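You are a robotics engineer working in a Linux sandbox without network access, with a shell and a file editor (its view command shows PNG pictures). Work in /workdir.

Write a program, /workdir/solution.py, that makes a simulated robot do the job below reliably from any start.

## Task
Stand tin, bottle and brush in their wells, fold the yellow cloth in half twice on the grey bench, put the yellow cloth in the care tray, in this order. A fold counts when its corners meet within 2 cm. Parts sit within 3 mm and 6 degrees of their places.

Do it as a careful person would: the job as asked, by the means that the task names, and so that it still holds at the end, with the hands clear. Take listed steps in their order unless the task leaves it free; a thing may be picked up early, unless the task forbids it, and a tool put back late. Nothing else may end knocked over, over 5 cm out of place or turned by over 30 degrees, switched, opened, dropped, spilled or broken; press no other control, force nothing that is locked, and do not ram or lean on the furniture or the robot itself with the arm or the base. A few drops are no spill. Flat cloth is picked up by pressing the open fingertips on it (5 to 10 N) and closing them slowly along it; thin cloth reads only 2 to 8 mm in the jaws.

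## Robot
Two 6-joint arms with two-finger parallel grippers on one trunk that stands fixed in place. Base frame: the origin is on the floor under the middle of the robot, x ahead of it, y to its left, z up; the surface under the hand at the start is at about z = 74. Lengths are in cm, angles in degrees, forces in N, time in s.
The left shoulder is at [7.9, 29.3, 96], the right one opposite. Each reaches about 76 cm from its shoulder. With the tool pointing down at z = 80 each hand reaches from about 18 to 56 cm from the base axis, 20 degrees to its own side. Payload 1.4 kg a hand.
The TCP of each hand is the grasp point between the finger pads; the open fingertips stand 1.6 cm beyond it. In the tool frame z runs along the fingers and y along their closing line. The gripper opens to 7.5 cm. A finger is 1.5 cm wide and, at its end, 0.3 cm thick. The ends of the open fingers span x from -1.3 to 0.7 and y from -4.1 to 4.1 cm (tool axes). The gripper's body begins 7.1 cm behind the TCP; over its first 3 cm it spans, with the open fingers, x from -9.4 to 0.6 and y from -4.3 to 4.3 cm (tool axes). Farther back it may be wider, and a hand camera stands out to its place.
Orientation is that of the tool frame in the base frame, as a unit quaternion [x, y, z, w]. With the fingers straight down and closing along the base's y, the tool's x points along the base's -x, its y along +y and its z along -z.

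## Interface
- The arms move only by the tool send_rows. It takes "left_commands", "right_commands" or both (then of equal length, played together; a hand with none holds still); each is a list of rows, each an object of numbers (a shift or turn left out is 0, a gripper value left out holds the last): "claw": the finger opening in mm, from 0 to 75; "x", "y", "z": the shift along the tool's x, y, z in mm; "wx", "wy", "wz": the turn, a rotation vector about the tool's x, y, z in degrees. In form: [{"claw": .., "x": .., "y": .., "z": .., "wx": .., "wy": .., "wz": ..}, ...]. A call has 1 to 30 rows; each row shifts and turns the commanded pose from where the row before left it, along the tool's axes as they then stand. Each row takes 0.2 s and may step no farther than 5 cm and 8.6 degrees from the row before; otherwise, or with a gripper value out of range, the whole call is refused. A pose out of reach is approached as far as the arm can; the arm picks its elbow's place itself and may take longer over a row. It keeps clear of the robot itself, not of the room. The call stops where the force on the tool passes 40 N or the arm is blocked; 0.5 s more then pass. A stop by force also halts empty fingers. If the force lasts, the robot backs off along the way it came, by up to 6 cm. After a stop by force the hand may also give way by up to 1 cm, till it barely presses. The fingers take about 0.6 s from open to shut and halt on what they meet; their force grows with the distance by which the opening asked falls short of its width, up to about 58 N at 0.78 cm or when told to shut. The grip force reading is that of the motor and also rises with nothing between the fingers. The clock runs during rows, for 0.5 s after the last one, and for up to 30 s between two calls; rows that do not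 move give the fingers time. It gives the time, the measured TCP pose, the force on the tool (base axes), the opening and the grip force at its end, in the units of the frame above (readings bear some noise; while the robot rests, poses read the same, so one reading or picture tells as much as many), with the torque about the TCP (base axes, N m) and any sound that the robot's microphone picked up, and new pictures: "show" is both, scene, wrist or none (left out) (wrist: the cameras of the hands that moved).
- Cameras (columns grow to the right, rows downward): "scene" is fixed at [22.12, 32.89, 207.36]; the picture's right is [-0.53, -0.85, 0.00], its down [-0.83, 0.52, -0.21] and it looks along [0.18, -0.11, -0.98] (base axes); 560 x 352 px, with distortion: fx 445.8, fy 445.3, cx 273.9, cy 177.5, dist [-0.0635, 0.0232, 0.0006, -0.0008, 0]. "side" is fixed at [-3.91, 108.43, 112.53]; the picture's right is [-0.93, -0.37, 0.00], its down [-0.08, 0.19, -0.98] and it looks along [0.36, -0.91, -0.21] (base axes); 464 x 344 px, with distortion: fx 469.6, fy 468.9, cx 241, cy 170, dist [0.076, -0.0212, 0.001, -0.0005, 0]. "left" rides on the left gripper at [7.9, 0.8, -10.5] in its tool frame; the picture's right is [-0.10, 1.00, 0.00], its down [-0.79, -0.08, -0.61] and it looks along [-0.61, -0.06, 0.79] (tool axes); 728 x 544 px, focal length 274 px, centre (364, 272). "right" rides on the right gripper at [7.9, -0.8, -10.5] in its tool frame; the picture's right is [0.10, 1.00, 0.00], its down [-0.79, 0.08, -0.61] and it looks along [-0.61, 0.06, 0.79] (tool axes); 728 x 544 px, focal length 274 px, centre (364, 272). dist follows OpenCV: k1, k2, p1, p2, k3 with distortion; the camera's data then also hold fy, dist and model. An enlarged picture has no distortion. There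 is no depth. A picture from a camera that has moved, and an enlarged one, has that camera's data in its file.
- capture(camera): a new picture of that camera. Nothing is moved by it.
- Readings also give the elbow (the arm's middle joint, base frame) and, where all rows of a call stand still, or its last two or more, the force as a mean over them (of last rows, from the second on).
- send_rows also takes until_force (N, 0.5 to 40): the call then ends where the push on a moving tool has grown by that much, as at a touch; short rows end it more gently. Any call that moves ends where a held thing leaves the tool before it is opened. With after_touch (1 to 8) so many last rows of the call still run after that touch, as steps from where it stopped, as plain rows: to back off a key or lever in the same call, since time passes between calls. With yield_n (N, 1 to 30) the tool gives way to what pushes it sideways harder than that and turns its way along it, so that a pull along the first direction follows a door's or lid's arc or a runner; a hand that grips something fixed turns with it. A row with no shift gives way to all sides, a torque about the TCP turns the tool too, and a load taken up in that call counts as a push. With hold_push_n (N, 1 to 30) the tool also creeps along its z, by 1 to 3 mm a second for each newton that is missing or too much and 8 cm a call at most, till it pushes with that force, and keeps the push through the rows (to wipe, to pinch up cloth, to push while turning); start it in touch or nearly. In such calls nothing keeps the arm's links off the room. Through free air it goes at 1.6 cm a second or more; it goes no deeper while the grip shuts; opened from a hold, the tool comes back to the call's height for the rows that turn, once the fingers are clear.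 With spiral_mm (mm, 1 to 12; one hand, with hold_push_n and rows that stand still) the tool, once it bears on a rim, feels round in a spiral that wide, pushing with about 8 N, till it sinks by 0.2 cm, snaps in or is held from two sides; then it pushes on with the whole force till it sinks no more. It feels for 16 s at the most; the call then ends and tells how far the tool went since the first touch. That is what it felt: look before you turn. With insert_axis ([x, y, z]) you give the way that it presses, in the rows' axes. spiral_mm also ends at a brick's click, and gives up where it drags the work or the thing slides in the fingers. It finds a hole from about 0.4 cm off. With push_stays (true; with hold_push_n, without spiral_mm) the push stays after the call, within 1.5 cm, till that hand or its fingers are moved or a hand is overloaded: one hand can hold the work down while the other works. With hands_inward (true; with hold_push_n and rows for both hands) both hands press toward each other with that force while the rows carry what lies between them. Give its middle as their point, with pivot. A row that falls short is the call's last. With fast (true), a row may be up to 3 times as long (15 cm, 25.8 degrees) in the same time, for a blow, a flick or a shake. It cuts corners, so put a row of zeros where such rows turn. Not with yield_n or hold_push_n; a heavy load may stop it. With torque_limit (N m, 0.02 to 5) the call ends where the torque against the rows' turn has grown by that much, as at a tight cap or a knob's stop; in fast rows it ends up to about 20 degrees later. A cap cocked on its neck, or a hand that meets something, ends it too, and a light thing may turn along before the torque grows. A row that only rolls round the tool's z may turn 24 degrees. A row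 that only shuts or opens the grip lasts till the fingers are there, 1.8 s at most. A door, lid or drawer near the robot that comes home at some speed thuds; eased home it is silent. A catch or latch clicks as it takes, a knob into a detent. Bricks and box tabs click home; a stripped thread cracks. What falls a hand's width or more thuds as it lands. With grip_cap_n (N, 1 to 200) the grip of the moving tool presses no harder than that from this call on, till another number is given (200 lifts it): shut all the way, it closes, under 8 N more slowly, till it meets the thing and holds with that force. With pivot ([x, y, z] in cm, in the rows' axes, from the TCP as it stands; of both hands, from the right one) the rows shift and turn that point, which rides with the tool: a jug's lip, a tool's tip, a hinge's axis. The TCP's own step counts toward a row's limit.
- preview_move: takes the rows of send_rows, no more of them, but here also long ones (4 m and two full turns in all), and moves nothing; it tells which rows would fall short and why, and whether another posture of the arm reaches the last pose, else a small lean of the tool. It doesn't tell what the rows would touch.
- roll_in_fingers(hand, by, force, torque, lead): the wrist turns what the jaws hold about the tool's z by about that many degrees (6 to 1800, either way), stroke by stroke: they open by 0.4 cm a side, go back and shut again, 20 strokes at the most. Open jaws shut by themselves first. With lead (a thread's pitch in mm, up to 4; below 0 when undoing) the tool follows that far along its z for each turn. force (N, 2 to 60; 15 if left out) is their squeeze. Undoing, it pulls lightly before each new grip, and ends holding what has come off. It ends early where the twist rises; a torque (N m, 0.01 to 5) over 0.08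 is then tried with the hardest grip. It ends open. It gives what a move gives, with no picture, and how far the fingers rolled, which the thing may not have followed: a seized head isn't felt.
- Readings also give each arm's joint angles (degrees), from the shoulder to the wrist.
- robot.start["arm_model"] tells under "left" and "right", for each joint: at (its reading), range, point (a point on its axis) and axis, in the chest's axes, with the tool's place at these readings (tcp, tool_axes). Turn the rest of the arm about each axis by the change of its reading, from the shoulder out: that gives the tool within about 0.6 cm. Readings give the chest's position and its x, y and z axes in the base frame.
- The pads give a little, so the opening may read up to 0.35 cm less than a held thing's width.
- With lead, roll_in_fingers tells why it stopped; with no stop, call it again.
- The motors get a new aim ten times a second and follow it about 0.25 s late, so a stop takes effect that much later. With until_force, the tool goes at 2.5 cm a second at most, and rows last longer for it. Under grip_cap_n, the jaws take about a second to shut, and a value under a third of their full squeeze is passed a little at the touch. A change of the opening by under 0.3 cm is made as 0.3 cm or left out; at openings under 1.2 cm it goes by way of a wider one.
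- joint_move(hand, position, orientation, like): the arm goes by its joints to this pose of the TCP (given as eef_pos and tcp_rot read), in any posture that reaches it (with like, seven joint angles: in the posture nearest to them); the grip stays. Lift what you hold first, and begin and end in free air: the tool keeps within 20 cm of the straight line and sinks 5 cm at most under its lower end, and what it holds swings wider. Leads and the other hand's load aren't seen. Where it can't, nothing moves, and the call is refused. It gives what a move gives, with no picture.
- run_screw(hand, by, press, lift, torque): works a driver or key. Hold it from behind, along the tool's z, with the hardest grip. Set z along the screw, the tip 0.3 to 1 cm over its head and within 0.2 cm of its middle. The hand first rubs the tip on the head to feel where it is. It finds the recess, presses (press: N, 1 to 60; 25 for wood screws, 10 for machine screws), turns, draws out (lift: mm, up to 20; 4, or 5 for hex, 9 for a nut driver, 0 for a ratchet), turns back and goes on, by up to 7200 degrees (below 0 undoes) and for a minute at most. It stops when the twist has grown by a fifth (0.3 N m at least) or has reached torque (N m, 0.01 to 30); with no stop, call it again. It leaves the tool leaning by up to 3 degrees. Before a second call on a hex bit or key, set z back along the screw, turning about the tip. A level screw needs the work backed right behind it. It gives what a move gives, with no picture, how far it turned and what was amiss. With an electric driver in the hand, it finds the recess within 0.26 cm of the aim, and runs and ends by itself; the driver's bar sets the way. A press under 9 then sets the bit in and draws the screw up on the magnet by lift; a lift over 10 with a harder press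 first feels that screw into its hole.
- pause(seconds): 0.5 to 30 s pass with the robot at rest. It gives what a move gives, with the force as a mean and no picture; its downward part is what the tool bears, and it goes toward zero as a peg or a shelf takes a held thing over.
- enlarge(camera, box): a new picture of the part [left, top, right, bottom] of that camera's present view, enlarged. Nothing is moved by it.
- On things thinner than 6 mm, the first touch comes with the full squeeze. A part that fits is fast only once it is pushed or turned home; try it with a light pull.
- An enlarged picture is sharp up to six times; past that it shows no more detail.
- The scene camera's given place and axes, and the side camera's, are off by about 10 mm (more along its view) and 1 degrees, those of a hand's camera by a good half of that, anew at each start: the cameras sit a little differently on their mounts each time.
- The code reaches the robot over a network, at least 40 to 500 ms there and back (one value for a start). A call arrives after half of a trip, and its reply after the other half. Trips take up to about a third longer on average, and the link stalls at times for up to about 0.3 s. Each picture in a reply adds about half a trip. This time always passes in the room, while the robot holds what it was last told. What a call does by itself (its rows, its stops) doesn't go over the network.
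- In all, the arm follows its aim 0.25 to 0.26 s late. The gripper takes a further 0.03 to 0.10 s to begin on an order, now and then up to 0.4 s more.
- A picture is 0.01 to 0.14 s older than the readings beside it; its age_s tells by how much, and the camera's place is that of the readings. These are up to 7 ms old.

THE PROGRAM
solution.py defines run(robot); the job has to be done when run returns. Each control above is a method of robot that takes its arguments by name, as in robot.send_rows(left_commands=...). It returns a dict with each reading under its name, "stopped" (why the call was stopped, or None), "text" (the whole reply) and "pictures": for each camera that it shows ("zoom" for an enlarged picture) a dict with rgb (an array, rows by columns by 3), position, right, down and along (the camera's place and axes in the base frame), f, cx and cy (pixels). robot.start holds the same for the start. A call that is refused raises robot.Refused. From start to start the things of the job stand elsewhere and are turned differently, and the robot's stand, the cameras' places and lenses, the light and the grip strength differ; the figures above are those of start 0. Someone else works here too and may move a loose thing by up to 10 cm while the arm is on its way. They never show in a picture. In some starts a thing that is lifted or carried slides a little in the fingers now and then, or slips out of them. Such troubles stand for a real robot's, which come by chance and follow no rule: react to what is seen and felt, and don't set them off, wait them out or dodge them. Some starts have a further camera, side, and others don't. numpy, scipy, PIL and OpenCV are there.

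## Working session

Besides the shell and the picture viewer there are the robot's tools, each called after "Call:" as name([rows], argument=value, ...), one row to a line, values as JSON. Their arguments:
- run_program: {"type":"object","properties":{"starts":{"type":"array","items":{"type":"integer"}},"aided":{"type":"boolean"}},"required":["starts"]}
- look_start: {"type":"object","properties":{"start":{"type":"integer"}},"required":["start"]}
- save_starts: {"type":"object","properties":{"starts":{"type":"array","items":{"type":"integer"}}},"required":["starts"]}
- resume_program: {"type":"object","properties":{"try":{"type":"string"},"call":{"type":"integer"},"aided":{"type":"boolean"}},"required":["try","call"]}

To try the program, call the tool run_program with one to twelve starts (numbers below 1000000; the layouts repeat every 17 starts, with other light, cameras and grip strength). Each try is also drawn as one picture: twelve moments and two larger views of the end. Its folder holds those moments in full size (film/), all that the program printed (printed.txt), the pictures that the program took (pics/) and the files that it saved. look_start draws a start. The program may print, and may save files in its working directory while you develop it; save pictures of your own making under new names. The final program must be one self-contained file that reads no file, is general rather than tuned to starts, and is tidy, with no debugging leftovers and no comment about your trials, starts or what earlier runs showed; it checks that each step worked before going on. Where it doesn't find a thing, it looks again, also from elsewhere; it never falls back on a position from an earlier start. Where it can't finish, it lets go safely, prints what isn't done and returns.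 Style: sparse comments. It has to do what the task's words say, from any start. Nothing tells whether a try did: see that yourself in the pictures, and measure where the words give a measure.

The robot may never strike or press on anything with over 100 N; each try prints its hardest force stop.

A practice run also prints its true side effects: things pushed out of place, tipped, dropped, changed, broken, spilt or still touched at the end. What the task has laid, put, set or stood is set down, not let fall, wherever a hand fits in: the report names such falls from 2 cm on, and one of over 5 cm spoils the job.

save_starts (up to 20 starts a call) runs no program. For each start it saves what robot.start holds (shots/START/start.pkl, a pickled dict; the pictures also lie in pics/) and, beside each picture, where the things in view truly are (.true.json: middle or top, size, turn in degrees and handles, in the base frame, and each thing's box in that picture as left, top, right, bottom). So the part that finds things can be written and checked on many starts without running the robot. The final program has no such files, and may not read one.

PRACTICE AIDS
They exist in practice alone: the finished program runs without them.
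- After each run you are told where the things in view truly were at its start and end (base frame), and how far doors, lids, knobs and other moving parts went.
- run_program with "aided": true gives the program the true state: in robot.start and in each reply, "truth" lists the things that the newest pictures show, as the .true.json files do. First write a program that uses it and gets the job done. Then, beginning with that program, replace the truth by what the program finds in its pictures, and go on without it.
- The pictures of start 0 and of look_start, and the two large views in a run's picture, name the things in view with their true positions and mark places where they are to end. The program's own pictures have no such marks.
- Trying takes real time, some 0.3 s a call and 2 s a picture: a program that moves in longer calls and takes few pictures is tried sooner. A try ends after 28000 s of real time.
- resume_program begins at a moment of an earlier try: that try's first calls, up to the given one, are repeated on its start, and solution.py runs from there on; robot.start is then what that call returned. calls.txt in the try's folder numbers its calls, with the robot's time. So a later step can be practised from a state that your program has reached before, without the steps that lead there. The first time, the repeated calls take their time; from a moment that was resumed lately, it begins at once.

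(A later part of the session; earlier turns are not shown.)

```bash
cd /workdir; cat src/a_geometry.py src/d_arm.py src/e_rig.py src/h_cloth.py
```

```text
"""Stands tin, bottle and brush in their wells, folds the cloth twice and lays it in the tray.

Lengths are in cm and angles in degrees. Poses are 4x4 matrices in a frame in which the bench is
level at BENCH. The cameras and the arms are calibrated against the tray while the program runs.
"""
import itertools

import cv2
import numpy as np
from scipy.ndimage import map_coordinates
from scipy.optimize import least_squares
from scipy.spatial.transform import Rotation

BENCH = 74.0
UP = np.array([0.0, 0.0, 1.0])


class Unfinished(Exception):
    """A step could not be done."""


# ---------------------------------------------------------------- geometry

def turn(vector):
    return cv2.Rodrigues(np.radians(np.asarray(vector, float)))[0]


def turn_vector(matrix):
    return Rotation.from_matrix(matrix).as_rotvec(degrees=True)


def frame(rotation=np.eye(3), place=(0, 0, 0)):
    pose = np.eye(4)
    pose[:3, :3], pose[:3, 3] = rotation, place
    return pose


def inverse(pose):
    return frame(pose[:3, :3].T, -pose[:3, :3].T @ pose[:3, 3])


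def apply(pose, points):
    return np.asarray(points, float) @ pose[:3, :3].T + pose[:3, 3]


def about(pivot, change):
    """A turn by change[:3] about the pivot, then a shift by change[3:]."""
    rotation = turn(change[:3])
    return frame(rotation, pivot - rotation @ pivot + change[3:])


def change_of(pivot, pose):
    return np.r_[turn_vector(pose[:3, :3]), apply(pose, pivot) - pivot]


def shifted(pose, shift):
    return frame(place=shift) @ pose


def between(first, second, share):
    rotation = first[:3, :3] @ turn(share * turn_vector(first[:3, :3].T @ second[:3, :3]))
    return frame(rotation, first[:3, 3] + share * (second[:3, 3] - first[:3, 3]))


def flat(x, y, yaw=0.0, z=BENCH):
    return frame(turn([0, 0, yaw]), [x, y, z])


def on_bench(point, height=0.0):
    return np.r_[point[:2], BENCH + height]


def pointing(yaw, lean=0.0):
    """The tool's rotation with the fingers down, leaning forward about their closing line."""
    return turn([0, 0, yaw]) @ turn([0, -lean, 0]) @ np.diag([-1.0, 1.0, -1.0])


def bearing(vector):
    return float(np.degrees(np.arctan2(vector[1], vector[0])))


def heading(angle):
    return np.array([np.cos(np.radians(angle)), np.sin(np.radians(angle))])


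def wrap(angle, period=360.0):
    return (angle + period / 2) % period - period / 2


def norm(vector):
    return float(np.linalg.norm(vector))


def unit(vectors):
    vectors = np.asarray(vectors, float)
    return vectors / np.maximum(np.linalg.norm(vectors, axis=-1, keepdims=True), 1e-9)


def nearest_rotation(matrix):
    left, _, right = np.linalg.svd(matrix)
    return left @ right


# ---------------------------------------------------------------- the arms

FINGERTIP = np.array([0.1, 0.0, 1.6])
FINGER_BACK = np.array([[0.65, 0.31, 1.3], [0.64, 0.74, -1.1], [0.65, 2.355, -5.0]])
FINGER_FRONT = np.array([[-0.74, 0, 1.3], [-1.98, 0, -0.2], [-3.12, 0, -2.2], [-4.03, 0, -3.6]])
FINGER_END = np.array([[0.64, 0.1, 1.6], [0.64, 0.2, 1.6]])
MOUNT_DOUBT = np.array([0.5, 0.5, 0.5, 0.35, 0.35, 0.9])


def tip_pose(point, rotation):
    """The tool pose that puts the middle of the fingertips at this point."""
    return frame(rotation, np.asarray(point) - rotation @ FINGERTIP)


def tip_of(pose):
    return apply(pose, FINGERTIP)


def finger_edges(opening):
    model = []
    for side in (-1, 1):
        mirror = np.array([1, side, 1])
        for line, outward, count in ((FINGER_BACK, (0, 1, 0), 9), (FINGER_FRONT, (0, -1, 0), 4), (FINGER_END, UP, 4)):
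            line = (line + [0, opening / 2, 0]) * mirror
            for start, end in zip(line, line[1:]):
                points = np.linspace(start, end, count + 2)[1:-1]
                model.append(edges(points, unit(end - start), outward * mirror, (0.15, 0.15, 0.15)))
    return np.concatenate(model)


def hand_blocks(opening):
    """Convex pieces that cover the gripper, in the tool's frame."""
    blocks = [np.array([[x, y, z] for x in (-9.5, 0.9) for y in (-6.3, 6.3) for z in (-5.4, -14)])]
    tip = [[0.85, -0.15, 1.8], [0.85, 0.5, 1.8], [-0.8, -0.15, 1.8], [-0.8, 0.5, 1.8]]
    waist = [[0.85, -0.15, -1.1], [0.85, 0.95, -1.1], [-2.8, -0.15, -1.1], [-2.8, 0.95, -1.1]]
    root = [[0.85, -0.15, -6.0], [0.85, 3.0, -6.0], [-6.2, -0.15, -6.0], [-6.2, 3.0, -6.0]]
    for piece in (tip + waist, waist + root):
        blocks += [(np.array(piece) + [0, opening / 2, 0]) * [1, side, 1] for side in (-1, 1)]
    return blocks


class Arm:
    """One arm's geometry, and how its true pose differs from the pose that it reads."""

    # Joint offsets, the base's turn and shift, and the camera's turn and shift on its mount.
    USUAL = np.r_[np.zeros(6), 0.1, -0.7, 0.1, 0, 0, -0.2, np.zeros(6)]
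    DOUBT = np.r_[0.5, 0.6, 0.6, 4.0, 2.0, 3.0, 0.25, 0.6, 1.5, 3.0, 3.0, 0.6]
    PLAY = np.array([0.15, 0.15, 0.15, 0.2, 0.2, 0.2])
    SAG = np.array([0, 0, 0, 0.07, 0.1, 0])
    # How far each joint stays behind its aim by friction.
    LAG = np.array([0.15, 1.1, 0.65, 0.55, 0.65, 0.5])

    def __init__(self, name, start):
        self.name, self.side = name, 1.0 if name == "left" else -1.0
        self.foot = np.array(start["arm_model"][name]["point"][0]) + start["chest position"]
        self.shoulder_height = start["arm_model"][name]["point"][1][2] + start["chest position"][2]
        self.update(start)
        self.restart(self.read)
        self.mount = inverse(self.read) @ stated_pose(start["pictures"][name])
        self.errors = self.USUAL.copy()
        self.mount_guess, self.mount_weight = np.zeros(6), np.diag(1 / MOUNT_DOUBT)
        self.sightings = []

    def update(self, reply):
        self.read = frame(Rotation.from_quat(reply[self.name + "_tcp_rot"]).as_matrix(), reply[self.name + "_eef_pos"])
        self.opening = reply[self.name + "_grip_width"]
        self.squeezing = reply[self.name + "_gripper_force"] > 10
        self.force = np.array(reply[self.name + "_ft_force"])
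        self.torque = np.array(reply[self.name + "_ft_torque"])

    def restart(self, read, sure=True):
        """Takes the robot's aim to be this pose. The goal is where the reading is meant to be."""
        self.aim, self.goal, self.lead, self.sure = read, read, np.zeros(6), sure

    def joints(self, pose):
        """The six joints' angles, axes and places for a tool pose as read."""
        wrist, along = apply(pose, [-4.43, 0, -16.6]), pose[:3, 2]
        swing = bearing(wrist - self.foot)
        ahead, across = np.r_[heading(swing), 0], np.r_[heading(swing + 90), 0]
        nose = unit(np.cross(along, across))
        knuckle = wrist + 7.4 * np.cross(nose, across)
        shoulder = np.r_[self.foot[:2] + 2.0 * ahead[:2], self.shoulder_height]
        out, up = (knuckle - shoulder) @ ahead, knuckle[2] - shoulder[2]
        bend = np.arccos(np.clip((out ** 2 + up ** 2 - 26.4 ** 2 - 25.22 ** 2) / (2 * 26.4 * 25.22), -1, 1))
        lift = np.arctan2(out, up) - np.arctan2(25.22 * np.sin(bend), 26.4 + 25.22 * np.cos(bend))
        elbow = shoulder + 26.4 * (np.sin(lift) * ahead + np.cos(lift) * UP)
        pitch = np.arctan2(-nose[2], nose @ ahead) + np.pi - lift - bend
        roll = np.arctan2(-pose[:3, 0] @ np.cross(nose, along), -pose[:3, 0] @ nose)
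        angles = np.degrees([np.radians(swing), lift, bend, pitch, np.arcsin(along @ across), roll])
        angles += [0, 0, 13.76, -13.76, 0, 0]
        return angles, [UP, across, across, across, nose, -along], [self.foot, shoulder, elbow, knuckle, wrist, wrist]

    def angles(self, pose):
        return self.joints(pose)[0]

    def turned(self, pose, angles, sag=np.zeros(6)):
        """The pose after the joints have turned by these angles, and given way to the hand's weight."""
        _, axes, places = self.joints(pose)
        weight, total = apply(pose, [-4.2, 0, -12.5]), np.eye(4)
        for axis, place, angle, give in zip(axes, places, angles, sag):
            lever = weight - place
            total = total @ about(place, np.r_[axis * (angle + give * (lever[0] * axis[1] - lever[1] * axis[0])), 0, 0, 0])
        return total @ pose

    def as_true(self, read, errors):
        return about(self.foot, errors[6:12]) @ self.turned(read, errors[:6], self.SAG)

    @property
    def pose(self):
        return self.as_true(self.read, self.errors)

    @property
    def camera_on_tool(self):
        return self.mount @ about(np.zeros(3), self.errors[12:])

    def as_read(self, pose):
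        read = pose
        for _ in range(3):
            read = read @ inverse(self.as_true(read, self.errors)) @ pose
        return frame(nearest_rotation(read[:3, :3]), read[:3, 3])

    def reaches(self, pose, margin=1.0):
        swing, lift, bend, pitch, yaw, roll = self.angles(self.as_read(pose))
        return (22 + 14 * margin < bend < 174 - 6 * margin and abs(pitch) < 87 - 5 * margin
                and abs(roll) < 116 - 8 * margin and abs(yaw) < 60 and lift > -40 and abs(swing) < 100)

    def aim_for(self, pose):
        """The aim that brings the tool on to this true pose, each joint being led against its friction."""
        read = self.as_read(pose)
        self.lead = np.clip(self.lead + 4 * (self.angles(read) - self.angles(self.goal)), -self.LAG, self.LAG)
        self.goal = read
        return self.turned(read, self.lead)

    def corrected_aim(self):
        """The aim that takes out what each joint still misses of the goal."""
        miss = self.angles(self.goal) - self.angles(self.read)
        way = np.sign(miss)
        lead = way * np.clip(way * (self.lead + miss), 0.6 * self.LAG, self.LAG + 1.0)
        self.lead = np.where(np.abs(miss) > 0.1, lead, self.lead)
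        return self.turned(self.goal, self.lead)

    def miss(self):
        """How far the tool is from its goal, in cm and in degrees."""
        change = change_of(self.read[:3, 3], self.goal @ inverse(self.read))
        return norm(change[3:]), norm(change[:3])

    def row_to(self, aim):
        step = inverse(self.aim) @ aim
        share = min(1.0, 4.9 / max(norm(step[:3, 3]), 1e-9), 8.5 / max(norm(turn_vector(step[:3, :3])), 1e-9))
        step = between(np.eye(4), step, share)
        self.aim = self.aim @ step
        values = np.r_[10 * step[:3, 3], turn_vector(step[:3, :3])]
        return dict(zip(("x", "y", "z", "wx", "wy", "wz"), values.round(4).tolist()))

    def arc_to(self, pose):
        """The path to a pose along which all joints turn evenly."""
        angles = self.angles(self.as_read(pose)) - self.angles(self.goal)
        return [self.as_true(self.turned(self.goal, share * angles), self.errors) for share in (0.2, 0.4, 0.6, 0.8)] + [pose]

    def toward(self, place):
        return bearing(np.asarray(place)[:2] - self.foot[:2])

    def fit_fingers(self, view, opening):
        """Finds the camera's place on its mount from the outline of the fingers."""
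        view.pose = np.eye(4)
        model, pivot = finger_edges(opening), self.mount[:3, 3]
        fits = []
        for x, y, z in np.mgrid[-0.5:0.6:0.5, -0.5:0.6:0.5, -1.4:1.5:1.4].reshape(3, -1).T:
            guess = inverse(self.mount @ frame(place=[x, y, z]))
            fits.append(Fit(view, guess, lambda eye: model, [0.6] * 3 + [1.0] * 3, (14, 9, 6, 4, 3, 3), pivot))
        best = max(fits, key=lambda fit: fit.hits)
        if best.share < 0.6:
            return False
        self.mount_guess = change_of(np.zeros(3), inverse(self.mount) @ inverse(best.pose))
        self.mount_weight = np.diag(1 / np.array([0.2, 0.3, 0.3, 0.06, 0.06, 0.08]))
        self.calibrate()
        return True

    def add_sighting(self, read, camera, fit, guess, pivot):
        """Notes where a fit of the tray puts the camera at this reading."""
        _, axes, places = self.joints(read)
        to_tray = inverse(guess)
        play = np.array([change_of(pivot, to_tray @ about(place, np.r_[axis * angle, 0, 0, 0]) @ guess)
                         for axis, place, angle in zip(axes, places, self.PLAY)])
        spread = np.linalg.inv(fit.information + 1e-3 * np.eye(6)) + play.T @ play + 0.03 ** 2 * np.eye(6)
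        self.sightings.append((read, camera, guess, pivot, np.linalg.cholesky(np.linalg.inv(spread)).T))
        self.calibrate()

    def calibrate(self):
        def misses(errors):
            on_tool = self.mount @ about(np.zeros(3), errors[12:])
            out = [(errors - self.USUAL)[:12] / self.DOUBT, self.mount_weight @ (errors[12:] - self.mount_guess)]
            for read, camera, tray, pivot, weight in self.sightings[:6] + self.sightings[6:][-6:]:
                expected = self.as_true(read, errors) @ on_tool
                out.append(weight @ change_of(pivot, inverse(tray) @ expected @ inverse(camera) @ tray))
            return np.concatenate(out)

        self.errors = least_squares(misses, self.errors, loss="soft_l1", f_scale=2.5, max_nfev=4).x


def stated_pose(picture):
    axes = np.array([picture["right"], picture["down"], picture["along"]], float).T
    return frame(nearest_rotation(axes), picture["position"])


# ---------------------------------------------------------------- moving and looking

OUT_OF_REACH, LOST_HOLD = "out of reach", "left the tool"


class Rig:
    """The robot, moved along paths of true poses."""

    def __init__(self, robot):
        self.robot = robot
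        self.arms = self.left, self.right = Arm("left", robot.start), Arm("right", robot.start)
        self.tray = self.overhead = None

    def note(self, reply):
        for arm in self.arms:
            arm.update(reply)

    def play(self, aims, openings=None, **options):
        """Sends the arms through their aims and openings, row by row. Returns why it stopped, or None."""
        for first in range(0, len(next(iter(aims.values()))), 30):
            commands = {}
            for arm, poses in aims.items():
                rows = [arm.row_to(pose) for pose in poses[first:first + 30]]
                for row, opening in zip(rows, (openings or {}).get(arm, [])[first:]):
                    row["claw"] = round(10 * float(opening), 2)
                commands[arm.name + "_commands"] = rows
            reply = self.robot.send_rows(**commands, **options)
            self.note(reply)
            stopped = reply["stopped"] or (OUT_OF_REACH if OUT_OF_REACH in reply["text"] else None)
            if stopped:
                for arm in aims:
                    arm.restart(arm.read)
                return stopped
        return None

    def move(self, paths, step=3.0, rest=3, opening=None, tries=3, **options):
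        """Moves the arms in step along straight lines through their lists of poses, going on after a harmless stop."""
        rows = {arm: [arm.as_true(arm.goal, arm.errors)] for arm in paths}
        for poses in zip(*paths.values()):
            changes = [inverse(rows[arm][-1]) @ pose for arm, pose in zip(paths, poses)]
            count = max(max(norm(c[:3, 3]) / step, norm(turn_vector(c[:3, :3])) / 6.5) for c in changes)
            for arm, pose in zip(paths, poses):
                rows[arm] += [between(rows[arm][-1], pose, share) for share in np.linspace(0, 1, int(count) + 2)[1:]]
        passed = 0
        for _ in range(tries):
            rows = {arm: poses[passed + 1:] or poses[-1:] for arm, poses in rows.items()}
            aims = {arm: [arm.aim_for(pose) for pose in poses + poses[-1:] * rest] for arm, poses in rows.items()}
            stopped = self.play(aims, None if opening is None else dict.fromkeys(paths, [opening]), **options)
            if not stopped or not (OUT_OF_REACH in stopped or LOST_HOLD in stopped):
                break
            passed = 1 + np.argmin(sum(np.linalg.norm(np.array(poses)[:, :3, 3] - arm.pose[:3, 3], axis=1)
                                       for arm, poses in rows.items()))
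        return stopped

    def settle(self, arms, near=0.15, level=0.35, tries=4):
        """Brings the tools to their goals, to so many cm and degrees."""
        for _ in range(tries):
            off = [arm for arm in arms if (np.array(arm.miss()) > (near, level)).any()]
            if not off or self.play({arm: [arm.corrected_aim()] * 3 for arm in off}):
                break

    def grip(self, arms, openings, **options):
        """Sets the fingers to these openings, one after the other."""
        return self.play({arm: [arm.aim] * len(openings) for arm in arms}, {arm: openings for arm in arms}, **options)

    def jump(self, arm, pose):
        """Goes through free air by the joints, which also makes the robot's aim known."""
        read = arm.as_read(pose)
        swing, lift, bend, pitch, yaw, roll = arm.angles(read)
        like = [-arm.side * swing, lift, 0.0, bend, pitch, 90 + arm.side * yaw, arm.side * roll]
        try:
            self.note(self.robot.joint_move(hand=arm.name, position=read[:3, 3].tolist(), like=[float(a) for a in like],
                                            orientation=Rotation.from_matrix(read[:3, :3]).as_quat().tolist()))
        except self.robot.Refused:
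            self.move({arm: arm.arc_to(pose)}, step=4.0)
            return
        arm.restart(read)
        self.play({arm: [read] * 2})

    def look(self, arm):
        view = View(self.robot.capture(camera=arm.name)["pictures"][arm.name], arm.pose @ arm.camera_on_tool)
        for block in hand_blocks(arm.opening):
            view.hide(block, arm.pose)
        return view

    def overview(self, middle, half):
        """An enlarged view, from the scene camera, of the bench around a place."""
        picture, pose = self.overhead
        whole = View(picture, pose)
        around = whole.pixels(middle + half * np.c_[heading(np.arange(0, 360, 30)).T, np.zeros(12)])
        box = np.r_[np.clip(around.min(0), 0, whole.size - 20), np.clip(around.max(0), 20, whole.size)]
        return View(self.robot.enlarge(camera="scene", box=[int(v) for v in box])["pictures"]["zoom"], pose)

    def sight_tray(self, arm, view):
        """Calibrates the arm on the tray in this view, and corrects the view's pose."""
        eye = apply(inverse(self.tray), view.pose[:3, 3])
        doubt = np.array([4.0, 4.0, 4.0, 2.5, 2.5, 1.2]) / (1 + len(arm.sightings[:5]))
        guess = self.tray if len(arm.sightings) > 4 else align_tray(view, self.tray, eye, doubt)
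        fit = Fit(view, guess, tray_edges, [2, 2, 2, 1, 1, 1], (12, 8, 5, 3, 3), eye)
        if fit.hits < 120 or fit.share < 0.45:
            return False
        view.pose = self.tray @ inverse(fit.pose) @ view.pose
        arm.add_sighting(arm.read, view.pose, fit, self.tray, eye)
        return True


def within_reach(arm, place, yaw, lean, roll=0.0):
    """The pose nearest to this one that the arm reaches, by leaning more or else staying short."""
    inward = unit(np.r_[arm.foot[:2] - place[:2], 0])
    for short in np.arange(0, 40, 2.0):
        for extra in np.arange(0, max(36 - lean, 1), 5.0):
            pose = frame(pointing(yaw, lean + extra) @ turn([roll, 0, 0]), place + short * inward)
            if arm.reaches(pose):
                return pose
    raise Unfinished("no pose within the %s arm's reach" % arm.name)


def carried(arm, rotation, point):
    """The pose with the fingertips at this point that leans least from this rotation to be in reach."""
    axis = np.r_[heading(arm.toward(point) + 90), 0]
    for margin in (1.0, 0.2):
        for lean in sorted(np.arange(-20, 51, 2.5), key=lambda lean: abs(lean - 0.1)):
            pose = tip_pose(point, turn(-lean * axis) @ rotation)
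            if arm.reaches(pose, margin):
                return pose
    raise Unfinished("a place is out of the %s arm's reach" % arm.name)


def park(rig, arm):
    swing = 70 if arm is rig.left else -35
    pose = frame(pointing(swing, 10), np.r_[arm.foot[:2] + 23 * heading(swing), BENCH + 22])
    if norm(arm.pose[:3, 3] - pose[:3, 3]) > 4:
        rig.jump(arm, pose)


def locate_tray(rig):
    for attempt in range(3):
        picture = rig.robot.capture(camera="scene")["pictures"]["scene"]
        matrix = np.array([[picture["f"], 0, picture["cx"]], [0, picture.get("fy", picture["f"]), picture["cy"]], [0, 0, 1]])
        square = np.array([matrix[0], [0, picture["f"], picture["cy"]], matrix[2]])
        straight = cv2.undistort(np.asarray(picture["rgb"]), matrix, np.array(picture.get("dist", np.zeros(5))), None, square)
        view = View(dict(picture, rgb=straight), stated_pose(picture))
        fit = Fit(view, search_tray(view), tray_edges, [1, 1, 3, 1, 1, 1], (5, 4, 3, 2, 2))
        if fit.share > 0.3:
            rig.tray = flat(*fit.pose[:2, 3], bearing(fit.pose[:3, 0]))
            rig.overhead = picture, rig.tray @ inverse(fit.pose) @ view.pose
            return
        for arm in rig.arms:
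            park(rig, arm)
    raise Unfinished("the tray was not found")


def find_tray_again(rig):
    for arm in rig.arms:
        park(rig, arm)
    view = rig.overview(rig.tray[:3, 3], 35)
    fit = Fit(view, search_tray(view), tray_edges, [0.3, 0.3, 3, 1, 1, 0.2], (9, 6, 4, 3, 3))
    if fit.share < 0.3:
        raise Unfinished("the tray was not found")
    rig.tray = flat(*fit.pose[:2, 3], bearing(fit.pose[:3, 0]))


def tray_in(rig, view):
    """The tray's pose as a hand's camera sees it from close by, or None."""
    eye = apply(inverse(rig.tray), view.pose[:3, 3])

    def best_from(guess):
        starts = [guess @ flat(*step * axis, 0, 0) for axis in np.eye(2) for step in (-1.2, -0.6, 0.6, 1.2)] + [guess]
        return max((Fit(view, start, tray_edges, [0.7, 0.7, 1, 0.5, 0.5, 0.3], (12, 8, 5, 3, 3), eye) for start in starts),
                   key=lambda fit: fit.hits)

    fit = best_from(rig.tray)
    if fit.share < 0.75:
        guess = align_tray(view, rig.tray, np.zeros(3), np.array([0.2, 0.2, 4, 2, 2, 0.1]))
        fit = max(fit, best_from(guess), key=lambda fit: fit.hits)
    if fit.hits < 40 or fit.share < 0.55:
        return None
    if norm((fit.pose - rig.tray)[:2, 3]) > 0.9:
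        rig.tray = flat(*fit.pose[:2, 3], bearing(fit.pose[:3, 0]))
    return fit.pose


# Poses for calibration: the tool's place from the tray's middle, its yaw, lean and roll.
SURVEY = {
    "right": [(-8, -5, 20, 10, 25, 0), (-5, -12, 15, 65, 15, 8), (4, -6, 15, 5, 25, -8), (-6, 4, 15, -35, 20, 0),
              (-12, -8, 14, 15, 35, 0), (0, -6, 14, -10, 0, 0), (-4, -6, 17, 40, 30, -6), (-8, -2, 15, -15, 20, 8)],
    "left": [(-6, 8, 20, -55, 30, 0), (-12, 10, 14, -30, 35, 8), (2, 12, 14, -100, 25, -8), (-14, -2, 15, 0, 25, 0),
             (-2, 22, 12, -85, 30, 0), (-12, 16, 11, -10, 5, 0), (-6, 10, 16, -70, 30, 6), (-10, 6, 14, -20, 25, -6)],
}


def survey(rig, arm):
    """Calibrates an arm from pictures of the tray and of its own fingers."""
    brightest = None
    for x, y, height, yaw, lean, roll in SURVEY[arm.name]:
        rig.jump(arm, within_reach(arm, rig.tray[:3, 3] + [x, y, height], yaw, lean, roll))
        view = rig.look(arm)
        rig.sight_tray(arm, view)
        brightest = view.rgb if brightest is None else np.maximum(brightest, view.rgb)
        if len(arm.sightings) == 6:
            break
    if len(arm.sightings) < 4:
        raise Unfinished("the %s arm could not be calibrated" % arm.name)
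    view.rgb, view.hidden = brightest, np.zeros_like(view.hidden)
    arm.fit_fingers(view, arm.opening)


# ---------------------------------------------------------------- seeing the cloth and the bench

def outlines(view, mask, blocked, z):
    """The outlines of a mask's patches on a level, largest first, without their blocked parts."""
    mask = cv2.morphologyEx((mask & (view.hidden == 0)).astype(np.uint8), cv2.MORPH_OPEN, np.ones((3, 3), np.uint8))
    contours = cv2.findContours(mask, cv2.RETR_EXTERNAL, cv2.CHAIN_APPROX_NONE)[0]
    blocked = np.pad((view.hidden | blocked)[1:-1, 1:-1], 1, constant_values=1)
    blocked = cv2.dilate(blocked, np.ones((5, 5), np.uint8))
    patches = []
    for contour in sorted(contours, key=cv2.contourArea, reverse=True)[:5]:
        pixels = contour[blocked[contour[:, 0, 1], contour[:, 0, 0]] == 0, 0]
        points = view.on_level(pixels, z)
        points = points[(apply(inverse(view.pose), points)[:, 2] > 0) & (np.abs(points[:, :2] - (45, 15)) < 55).all(1)]
        if len(points) > 30:
            points[:, 2] = BENCH
            patches.append(points[np.unique(np.rint(points / 0.15), axis=0, return_index=True)[1]])
    return patches


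def cloth_patches(view, height=0.15):
    return outlines(view, is_yellow(view.rgb), False, BENCH + height)


def cloth_outline(view, height=0.15):
    return (cloth_patches(view, height) + [np.zeros((0, 3))])[0]


def fit_side(outline, start, end, width):
    """The straight part of an outline near a line, as a point and a direction, or None."""
    middle, along = (start + end) / 2, unit(end - start)
    across = np.cross(UP, along)
    run, off = (outline - middle) @ along, (outline - middle) @ across
    near = (np.abs(run) < norm(end - start) / 2) & (np.abs(off) < width)
    run, off = run[near], off[near]
    if len(run) < 12:
        return None
    slopes, offsets = np.mgrid[-0.3:0.31:0.02, -width:width:0.1].reshape(2, -1)
    votes = np.maximum(1 - ((off - slopes[:, None] * run - offsets[:, None]) / 0.35) ** 2, 0).sum(1)
    best = (votes * (1 - np.abs(slopes))).argmax()
    close = np.abs(off - slopes[best] * run - offsets[best]) < 0.4
    if close.sum() < 12 or np.ptp(run[close]) < 2:
        return None
    slope, offset = np.polyfit(run[close], off[close], 1)
    return middle + offset * across, unit(along + slope * across)


def crossing(first, second):
    (point, along), (other, way) = first, second
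    return point + along * np.cross(other - point, way)[2] / np.cross(along, way)[2]


def bench_edge(view, start, end, width):
    """The bench's edge near a line, as a point and a direction, or None."""
    cloth = cv2.dilate(is_yellow(view.rgb).astype(np.uint8), np.ones((7, 7), np.uint8))
    patches = outlines(view, (view.rgb.min(-1) > 0.52) | (cloth > 0), cloth, BENCH)
    return fit_side(patches[0], start, end, width) if patches else None


def cloth_corner(view, guess, outward, radius, height=0.15):
    """The cloth's outermost corner near a guess, or None."""
    outline = cloth_outline(view, height)
    near = outline[np.linalg.norm(outline - guess, axis=1) < radius]
    if len(near) < 15:
        return None
    corner = near[(near @ outward).argmax()]
    around = outline[np.linalg.norm(outline - corner, axis=1) < 2.5] - corner
    aside = around @ np.cross(UP, outward)
    return corner if aside.min() < -1 and aside.max() > 1 and (around @ outward).max() < 0.2 else None


class Sheet:
    """A four-sided outline. Its corners are near left, near right, far right and far left, seen along a bearing."""

    def __init__(self, outline, ahead=0.0):
        box = cv2.boxPoints(cv2.minAreaRect(outline[:, :2].astype(np.float32))).astype(float)
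        order = np.argsort([(bearing(corner - box.mean(0)) - 90 - ahead) % 360 for corner in box])
        box = np.c_[box, np.full(4, BENCH)][order]
        sides = [fit_side(outline, start, end, 2.0) or (start, unit(end - start))
                 for start, end in zip(box, np.roll(box, -1, 0))]
        self.corners = a, b, c, d = np.array([crossing(sides[k - 1], sides[k]) for k in range(4)])
        self.middle, self.outline = self.corners.mean(0), outline
        self.length, self.width = norm(b + c - a - d) / 2, norm(c + d - a - b) / 2
        self.right = unit(b + c - a - d)
        self.far = np.cross(UP, self.right)

    def measures(self, length, width, within):
        return abs(self.length - length) < within and abs(self.width - width) < within
```

```bash
cd /workdir; grep -il "wipe\|overhang\|roll" dev/*.py | xargs ls -la --time-style=+%H:%M | awk '{print $5,$6,$7}' | sort -k2; ls -d --time-style=+%H:%M -l runs/* | awk '{split($7,a,"_"); if (!(a[1] in s)) {s[a[1]]=1; printf "%s@%s ", a[1], $6}}' | sed 's/runs\///g'; echo; ls runs/053_start0 runs/053_start0/film; tail -3 runs/053_start0/calls.txt; grep STATE runs/053_start*/dbg.txt | cut -c1-100
```

```text
1860 00:13 dev/x11.py
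8440 02:44 dev/cl6.py
595 02:44 dev/t25.py
6091 03:11 dev/cl8.py
493 03:11 dev/x15.py
876 04:42 dev/v7.py
285 06:42 dev/y2.py
7035 07:05 dev/y4.py
4525 21:24 dev/lib0.py
4011 22:03 dev/x3.py
7521 22:11 dev/cl0.py
9749 22:50 dev/cl1.py
7398 22:50 dev/cl2.py
532 22:50 dev/x6.py
12128 23:23 dev/cl3.py
437 23:23 dev/x8.py
6803 23:54 dev/cl4.py
570 23:54 dev/x10.py
002@21:13 003@21:18 004@21:21 005@21:24 006@21:28 007@21:32 008@21:51 009@21:59 010@22:07 011@22:19 012@22:44 013@22:59 014@23:18 015@23:29 016@23:44 017@00:03 018@00:12 019@00:15 020@00:28 021@00:42 022@00:47 023@00:52 024@01:02 025@01:16 026@01:52 027@02:06 028@02:16 029@02:34 030@02:53 031@03:08 032@03:30 033@03:49 034@04:31 035@04:49 036@05:21 037@05:32 038@05:42 039@05:48 040@06:06 041@06:28 042@06:52 043@07:19 044@07:25 045@07:44 046@08:04 047@08:23 048@08:45 049@09:02 050@09:25 051@09:38 052@09:55 053@10:22 
runs/053_start0:
calls.txt
dbg.txt
film
film.png
four.state
pics
printed.txt
shots.pkl
solution.py
strip.state

runs/053_start0/film:
00_0s.png
01_12s.png
02_36s.png
03_53s.png
04_78s.png
05_96s.png
06_121s.png
07_145s.png
08_182s.png
09_214s.png
10_267s.png
11_306s.png
239 305.3 s joint_move
240 306.3 s send_rows
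241 306.3 s enlarge
runs/053_start0/dbg.txt:STATE strip call 141 clock 172.3 at [36.61 25.24 89.45]
runs/053_start0/dbg.txt:STATE four call 193 clock 247.0 at [36.65 18.65 89.36]
runs/053_start1/dbg.txt:STATE strip call 146 clock 192.1 at [43.49 12.38 90.19]
runs/053_start1/dbg.txt:STATE four call 201 clock 275.8 at [42.79  6.08 89.74]
runs/053_start12/dbg.txt:STATE strip call 145 clock 200.7 at [33.88 13.69 89.99]
runs/053_start12/dbg.txt:STATE four call 195 clock 280.3 at [30.31  6.89 89.93]
runs/053_start14/dbg.txt:STATE strip call 145 clock 230.3 at [37.23 17.74 89.99]
runs/053_start14/dbg.txt:STATE four call 197 clock 324.2 at [35.51 13.   89.88]
runs/053_start16/dbg.txt:STATE strip call 146 clock 220.3 at [41.86 12.14 90.55]
runs/053_start16/dbg.txt:STATE four call 200 clock 312.0 at [38.78  7.97 90.09]
runs/053_start2/dbg.txt:STATE strip call 137 clock 199.8 at [38.79 17.99 90.06]
runs/053_start2/dbg.txt:STATE four call 189 clock 286.3 at [38.5  13.22 89.72]
runs/053_start3/dbg.txt:STATE strip call 136 clock 192.7 at [42.36 16.29 90.1 ]
runs/053_start3/dbg.txt:STATE four call 190 clock 278.9 at [46.04  9.98 89.79]
runs/053_start4/dbg.txt:STATE strip call 139 clock 207.4 at [43.78 13.35 90.17]
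runs/053_start4/dbg.txt:STATE four call 195 clock 299.7 at [41.3   8.18 89.66]
runs/053_start5/dbg.txt:STATE strip call 147 clock 182.9 at [43.34 13.02 90.19]
runs/053_start5/dbg.txt:STATE four call 200 clock 258.3 at [42.29  6.71 89.07]
runs/053_start6/dbg.txt:STATE strip call 139 clock 192.2 at [38.   22.62 89.94]
runs/053_start6/dbg.txt:STATE four call 190 clock 273.6 at [36.22 17.22 89.74]
runs/053_start7/dbg.txt:STATE strip call 142 clock 174.1 at [42.48 14.11 90.25]
runs/053_start7/dbg.txt:STATE four call 213 clock 282.9 at [41.16  8.37 89.55]
runs/053_start9/dbg.txt:STATE strip call 140 clock 213.4 at [33.84 16.   89.93]
runs/053_start9/dbg.txt:STATE four call 192 clock 302.0 at [31.11  9.92 89.66]
```

```bash
cd /workdir; grep -n -i -B1 -A22 "def .*overhang\|def .*wipe\|def .*face" dev/cl0.py dev/cl1.py dev/cl2.py dev/cl3.py dev/cl4.py dev/x3.py | cut -d: -f2- | cut -c1-190 | head -120; grep -n -i "wipe\|overhang" dev/*.py | cut -c1-170 | head -30
```

```text
dev/cl0.py-41-    return yaws
42:def release(rig, ways, wipe=4.0, height=0.9, W=4.0):
dev/cl0.py-43-    arms = list(ways)
dev/cl0.py-44-    rig.settle(arms, 0.25, 1.0, 2)
dev/cl0.py-45-    LOG('laid at', [tip_of(a.pose) for a in arms])
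dev/cl0.py-46-    rig.grip(arms, [1.5, 2.5, W], show='wrist')
 [carried(a, a.pose[:3, :3], np.r_[tip_of(a.pose)[:2], 0] + k * d + [0, 0, h]) for k, h in ((wipe, BENCH + height), (wipe + 1, BENCH + 8))] for a, d in ways.items()}, step=1.0, show='wrist')

dev/cl0.py-49-    C = true_corners(rig); zoom(rig, 'side' if side else 'scene', C.mean(0), 20 if side else 25); C = true_corners(rig); LOG(tag, C.ravel()); return C

dev/cl0.py-51-    L, R = rig.left, rig.right
dev/cl0.py-52-    rig.robot.capture(camera='scene'); C = true_corners(rig); LOG('corners', C.ravel())
, 0]); near = order[:2][np.argsort(-C[order[:2], 1])]; far = order[2:][np.argsort(-C[order[2:], 1])]
dev/cl0.py-54-    e = unit(C[near[1]] - C[near[0]]); inw = np.cross(UP, e); inset = V.get('inset', 2.0)
 (C[i] + inset * s * e, inw, v[0], 0.9, v[1], v[2]) for a, i, s, v in ((L, near[0], 1, V['L']), (R, near[1], -1, V['R']))}
dev/cl0.py-56-    yaws = scoop(rig, jobs)
2])
dev/cl0.py-58-    edge = rig.tray[0, 3] - 24.5; X = min(max(edge + 19, 46), C[far, 0].mean() - 4); Y = max(rig.tray[1, 3] + 18 + 5, 2) + 15.15
 upright(yaws[a] - bearing(inw)) for a in jobs}
 carried(a, R0[a], np.array([x, Y + a.side * span / 2, BENCH + h]))
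 [at(a, X - 27 + 1.5, 6), at(a, X - 27 + 11, 12)] for a in jobs}, step=1.5, show='wrist')
dev/cl0.py-62-    C = truth(rig, 'dragged')
dev/cl0.py-63-    e = unit(C[far[1]] - C[far[0]]); inw = np.cross(UP, e); mid = C[far].mean(0); mid[2] = BENCH
 turn([0, 0, bearing(inw)]) @ R0[a] for a in jobs}
--
dev/cl1.py-55-    raise Unfinished('no grip')
56:def release(rig, ways, wipe=4.0, height=0.9, W=4.0):
dev/cl1.py-57-    arms = list(ways)
dev/cl1.py-58-    rig.settle(arms, 0.25, 1.0, 2)
dev/cl1.py-59-    rig.grip(arms, [1.5, 2.5, W], show='wrist')
 [carried(a, a.pose[:3, :3], np.r_[tip_of(a.pose)[:2], 0] + k * d + [0, 0, h]) for k, h in ((wipe, BENCH + height), (wipe + 1, BENCH + 8))] for a, d in ways.items()}, step=1.0, show='wrist')

dev/cl1.py-62-    C = true_corners(rig); zoom(rig, 'side' if side else 'scene', C.mean(0), 20 if side else 25); C = true_corners(rig); LOG(tag, C.ravel()); return C

dev/cl1.py-64-    C = true_corners(rig); return np.argsort([(bearing(c - C.mean(0)) - 90) % 360 for c in C])

dev/cl1.py-66-    L, R = rig.left, rig.right
, :2].ravel())
dev/cl1.py-68-    e = unit(K[1] - K[0]); inw = np.cross(UP, e); S = V['one']; inset = S['inset']
dev/cl1.py-69-    yaws = {}
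dev/cl1.py-70-    yaws[L], pl, _ = take(rig, L, K[0] + inset * e, inw, S, e)
dev/cl1.py-71-    yaws[R], pr, _ = take(rig, R, K[1] - inset * e, inw, S, -e)
dev/cl1.py-72-    size = norm(K[1] - K[0]); span = size - 2 * inset
, 0].mean() - 4); Y = max(rig.tray[1, 3] + 18 + 5, 0) + size / 2
 upright(yaws[a]) for a in (L, R)}
 carried(a, R0[a], np.array([x, Y + a.side * span / 2, BENCH + h]))
 [at(a, X - 27 + 1.5, 6), at(a, X - 27 + 11, 12)] for a in (L, R)}, step=1.5)
dev/cl1.py-77-    C = truth(rig, 'dragged')[rig.o]
dev/cl1.py-78-    far = {}
--
dev/cl3.py-114-    return C, truth(rig, 'down')[rig.o]
115:def release(rig, arms, way, wipe, height, W=2.0):
dev/cl3.py-116-    rig.grip(arms, [1.3, W], show='wrist')
 [carried(a, a.pose[:3, :3], on_bench(tip_of(a.pose), h) + k * way, np.cross(way, UP)) for k, h in ((1.5, height), (wipe, height), (wipe + 1, 8))] for a in arms}, step=0.8)

dev/cl3.py-119-    L, R = rig.left, rig.right; W = V['W1']; inset = V['inset']

 (K[0] + K[3]) / 2, R: (K[1] + K[2]) / 2}; e = unit(mids[R] - mids[L])
 level_pose(a, mids[a] + a.side * inset * e + 0.1 * UP, bearing(e) + 90, 10) for a in (L, R)}, e
dev/cl3.py-123-    approach(rig, plan(K)[0], W, 6)
dev/cl3.py-124-    K = seen_corners(rig, L, K, (0, 3)); K = seen_corners(rig, R, K, (1, 2))
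dev/cl3.py-125-    poses, e = plan(K); inw = np.cross(UP, e); C0 = true_corners(rig)[rig.o]
dev/cl3.py-126-    p = Press(rig, poses, V['force'])

2], a.force, a.torque)
dev/cl3.py-129-    p.anchor(); p.shut(V['pace']); C = true_corners(rig)[rig.o]
2] for a in (L, R)]).ravel().round(1), 'w', L.opening, R.opening)
dev/cl3.py-131-    p.rise(4, V['taut'])
 raise Unfinished('no grip')
2]); edge = rig.tray[0, 3] - 24.5; Y = max(rig.tray[1, 3] + 18 + 3, -2) + 15
dev/cl3.py-134-    X = max(edge + 2.5, 27) + W / 2; way = np.array([-1., 0, 0])
 np.array([X, Y + a.side * span / 2, BENCH]) for a in (L, R)}
 np.array([C[n] - C[f] for n, f in ((0, 3), (1, 2))]).ravel().round(1)
dev/cl3.py-137-    Ch, Cd = lay(rig, p, end, way, 90 - bearing(ridge), 15.3 - W / 2, V['roll'])
dev/cl0.py:42:def release(rig, ways, wipe=4.0, height=0.9, W=4.0):
dev/cl0.py:47:    rig.move({a: [carried(a, a.pose[:3, :3], np.r_[tip_of(a.pose)[:2], 0] + k * d + [0, 0, h]) for k, h in ((wipe, BENCH + height), (wipe + 1, BENCH + 8))] 
dev/cl0.py:68:    release(rig, {a: inw for a in jobs}, V.get('wipe', 4.0))
dev/cl1.py:56:def release(rig, ways, wipe=4.0, height=0.9, W=4.0):
dev/cl1.py:60:    rig.move({a: [carried(a, a.pose[:3, :3], np.r_[tip_of(a.pose)[:2], 0] + k * d + [0, 0, h]) for k, h in ((wipe, BENCH + height), (wipe + 1, BENCH + 8))] 
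dev/cl1.py:88:    release(rig, {a: inw for a in (L, R)}, V.get('wipe', 4.0), V.get('wipeh', 0.7))
dev/cl2.py:75:    release(rig, {a: way for a in (L, R)}, V['wipe'], 1.8, 3.0)
dev/cl2.py:99:    release(rig, {L: way}, V['wipe'], 2.4, 3.0)
dev/cl3.py:115:def release(rig, arms, way, wipe, height, W=2.0):
dev/cl3.py:117:    rig.move({a: [carried(a, a.pose[:3, :3], on_bench(tip_of(a.pose), h) + k * way, np.cross(way, UP)) for k, h in ((1.5, height), (wipe, height), (wipe + 
dev/cl3.py:138:    release(rig, (L, R), way, W / 2 + 2, V['wipe'])
dev/cl4.py:16:    if V.get('wipe'): rig.move({a: [shifted(a.as_true(a.goal, a.errors), -V['wipe'] * way)] for a in arms}, step=0.8, rest=0)
dev/cl4.py:82:    let_go(rig, [L], way, dict(V, wipe=V['wipe2'])); C2 = truth(rig, 'fold2')[rig.o]; ref = C2[list(free)].mean(0); order = list(free + held)
dev/cl6.py:83:def release(rig, arms, way, wipe, height, W=2.0):
dev/cl6.py:85:    rig.move({a: [carried(a, a.pose[:3, :3], on_bench(tip_of(a.pose), h) + k * way, np.cross(way, UP)) for k, h in ((1.5, height), (wipe, height), (wipe + 1
dev/v7.py:5:    way = np.r_[heading(-90+skew),0]; overhang=2.5
dev/v7.py:10:        if all(arm.reaches(under(*stop), 0.5) for stop in ((overhang + 1, 2.5), (overhang + 1, -2), (1, 0.5, 0))): return '%d/%2d'%(slant,lean)
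dev/x10.py:4:    V = dict(S1=dict(depth=(3.4, 2.8)[k // 6 % 2], gap=0.7, rise=(0.12, 0.2)[k % 2], follow=1, inset=3.0, force=6, pace=1), z=z, hang=28.4, hem=1.9, h=(1.0, 
dev/x10.py:5:             S2=dict(depth=3.4, gap=0.7, rise=0.35, follow=1, inset=(7.0, 5.5)[k // 6 % 2], force=6, pace=1), z2=k % 2 == 0, hem2=1.9, h2=1.6, wipe2=0 if k %
dev/x6.py:3:    V = dict(push=(3, 5)[k % 2], W1=(4.5, 6.0, 7.4)[k % 3], W2=(5.5, 7.4)[k // 3 % 2], inset=4.0, force=6, slow=k >= 9, taut=0.2, roll=(0, 25)[k // 2 % 2], wi
dev/x8.py:3:    V = dict(W1=(4.5, 6.0, 7.4)[k % 3], W2=(7.4, 6.0)[k // 6 % 2], inset=3.0, force=8, pace=(3, 0)[k // 3 % 2], taut=0.25, roll=20, wipe=(1.0, 1.6)[k % 2], ir
dev/y4.py:1:MODE, OVERHANG, FLAP, SLANT = 'loop', 2.6, 1.6, 45
dev/y4.py:24:    point = on_bench(tip_of(arm.pose)); point[1] = edge[1] + OVERHANG - 3.3
dev/y4.py:28:    point[1] = edge[1] + OVERHANG - 3.3
dev/y4.py:39:    overhang = (root - strip.corners[0]) @ way
dev/y4.py:46:        if all(arm.reaches(under(*stop), 0.5) for stop in ((overhang + 1, 2.5), (overhang + 1, -2), (1, 0.5, 0))):
dev/y4.py:50:    rig.move({arm: [under(overhang - 2, 9), under(overhang + 1, 2.5)]}, opening=7.2)
dev/y4.py:55:    deep, out = min(1.8, 7.2 * np.sin(np.radians(slant)) - 1.5), max(overhang - FLAP - 0.4, 0.5)
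dev/y4.py:56:    rig.move({arm: [under(overhang + 1, -deep), under(out + 0.5, -deep)]}, step=1.2, rest=1)
```

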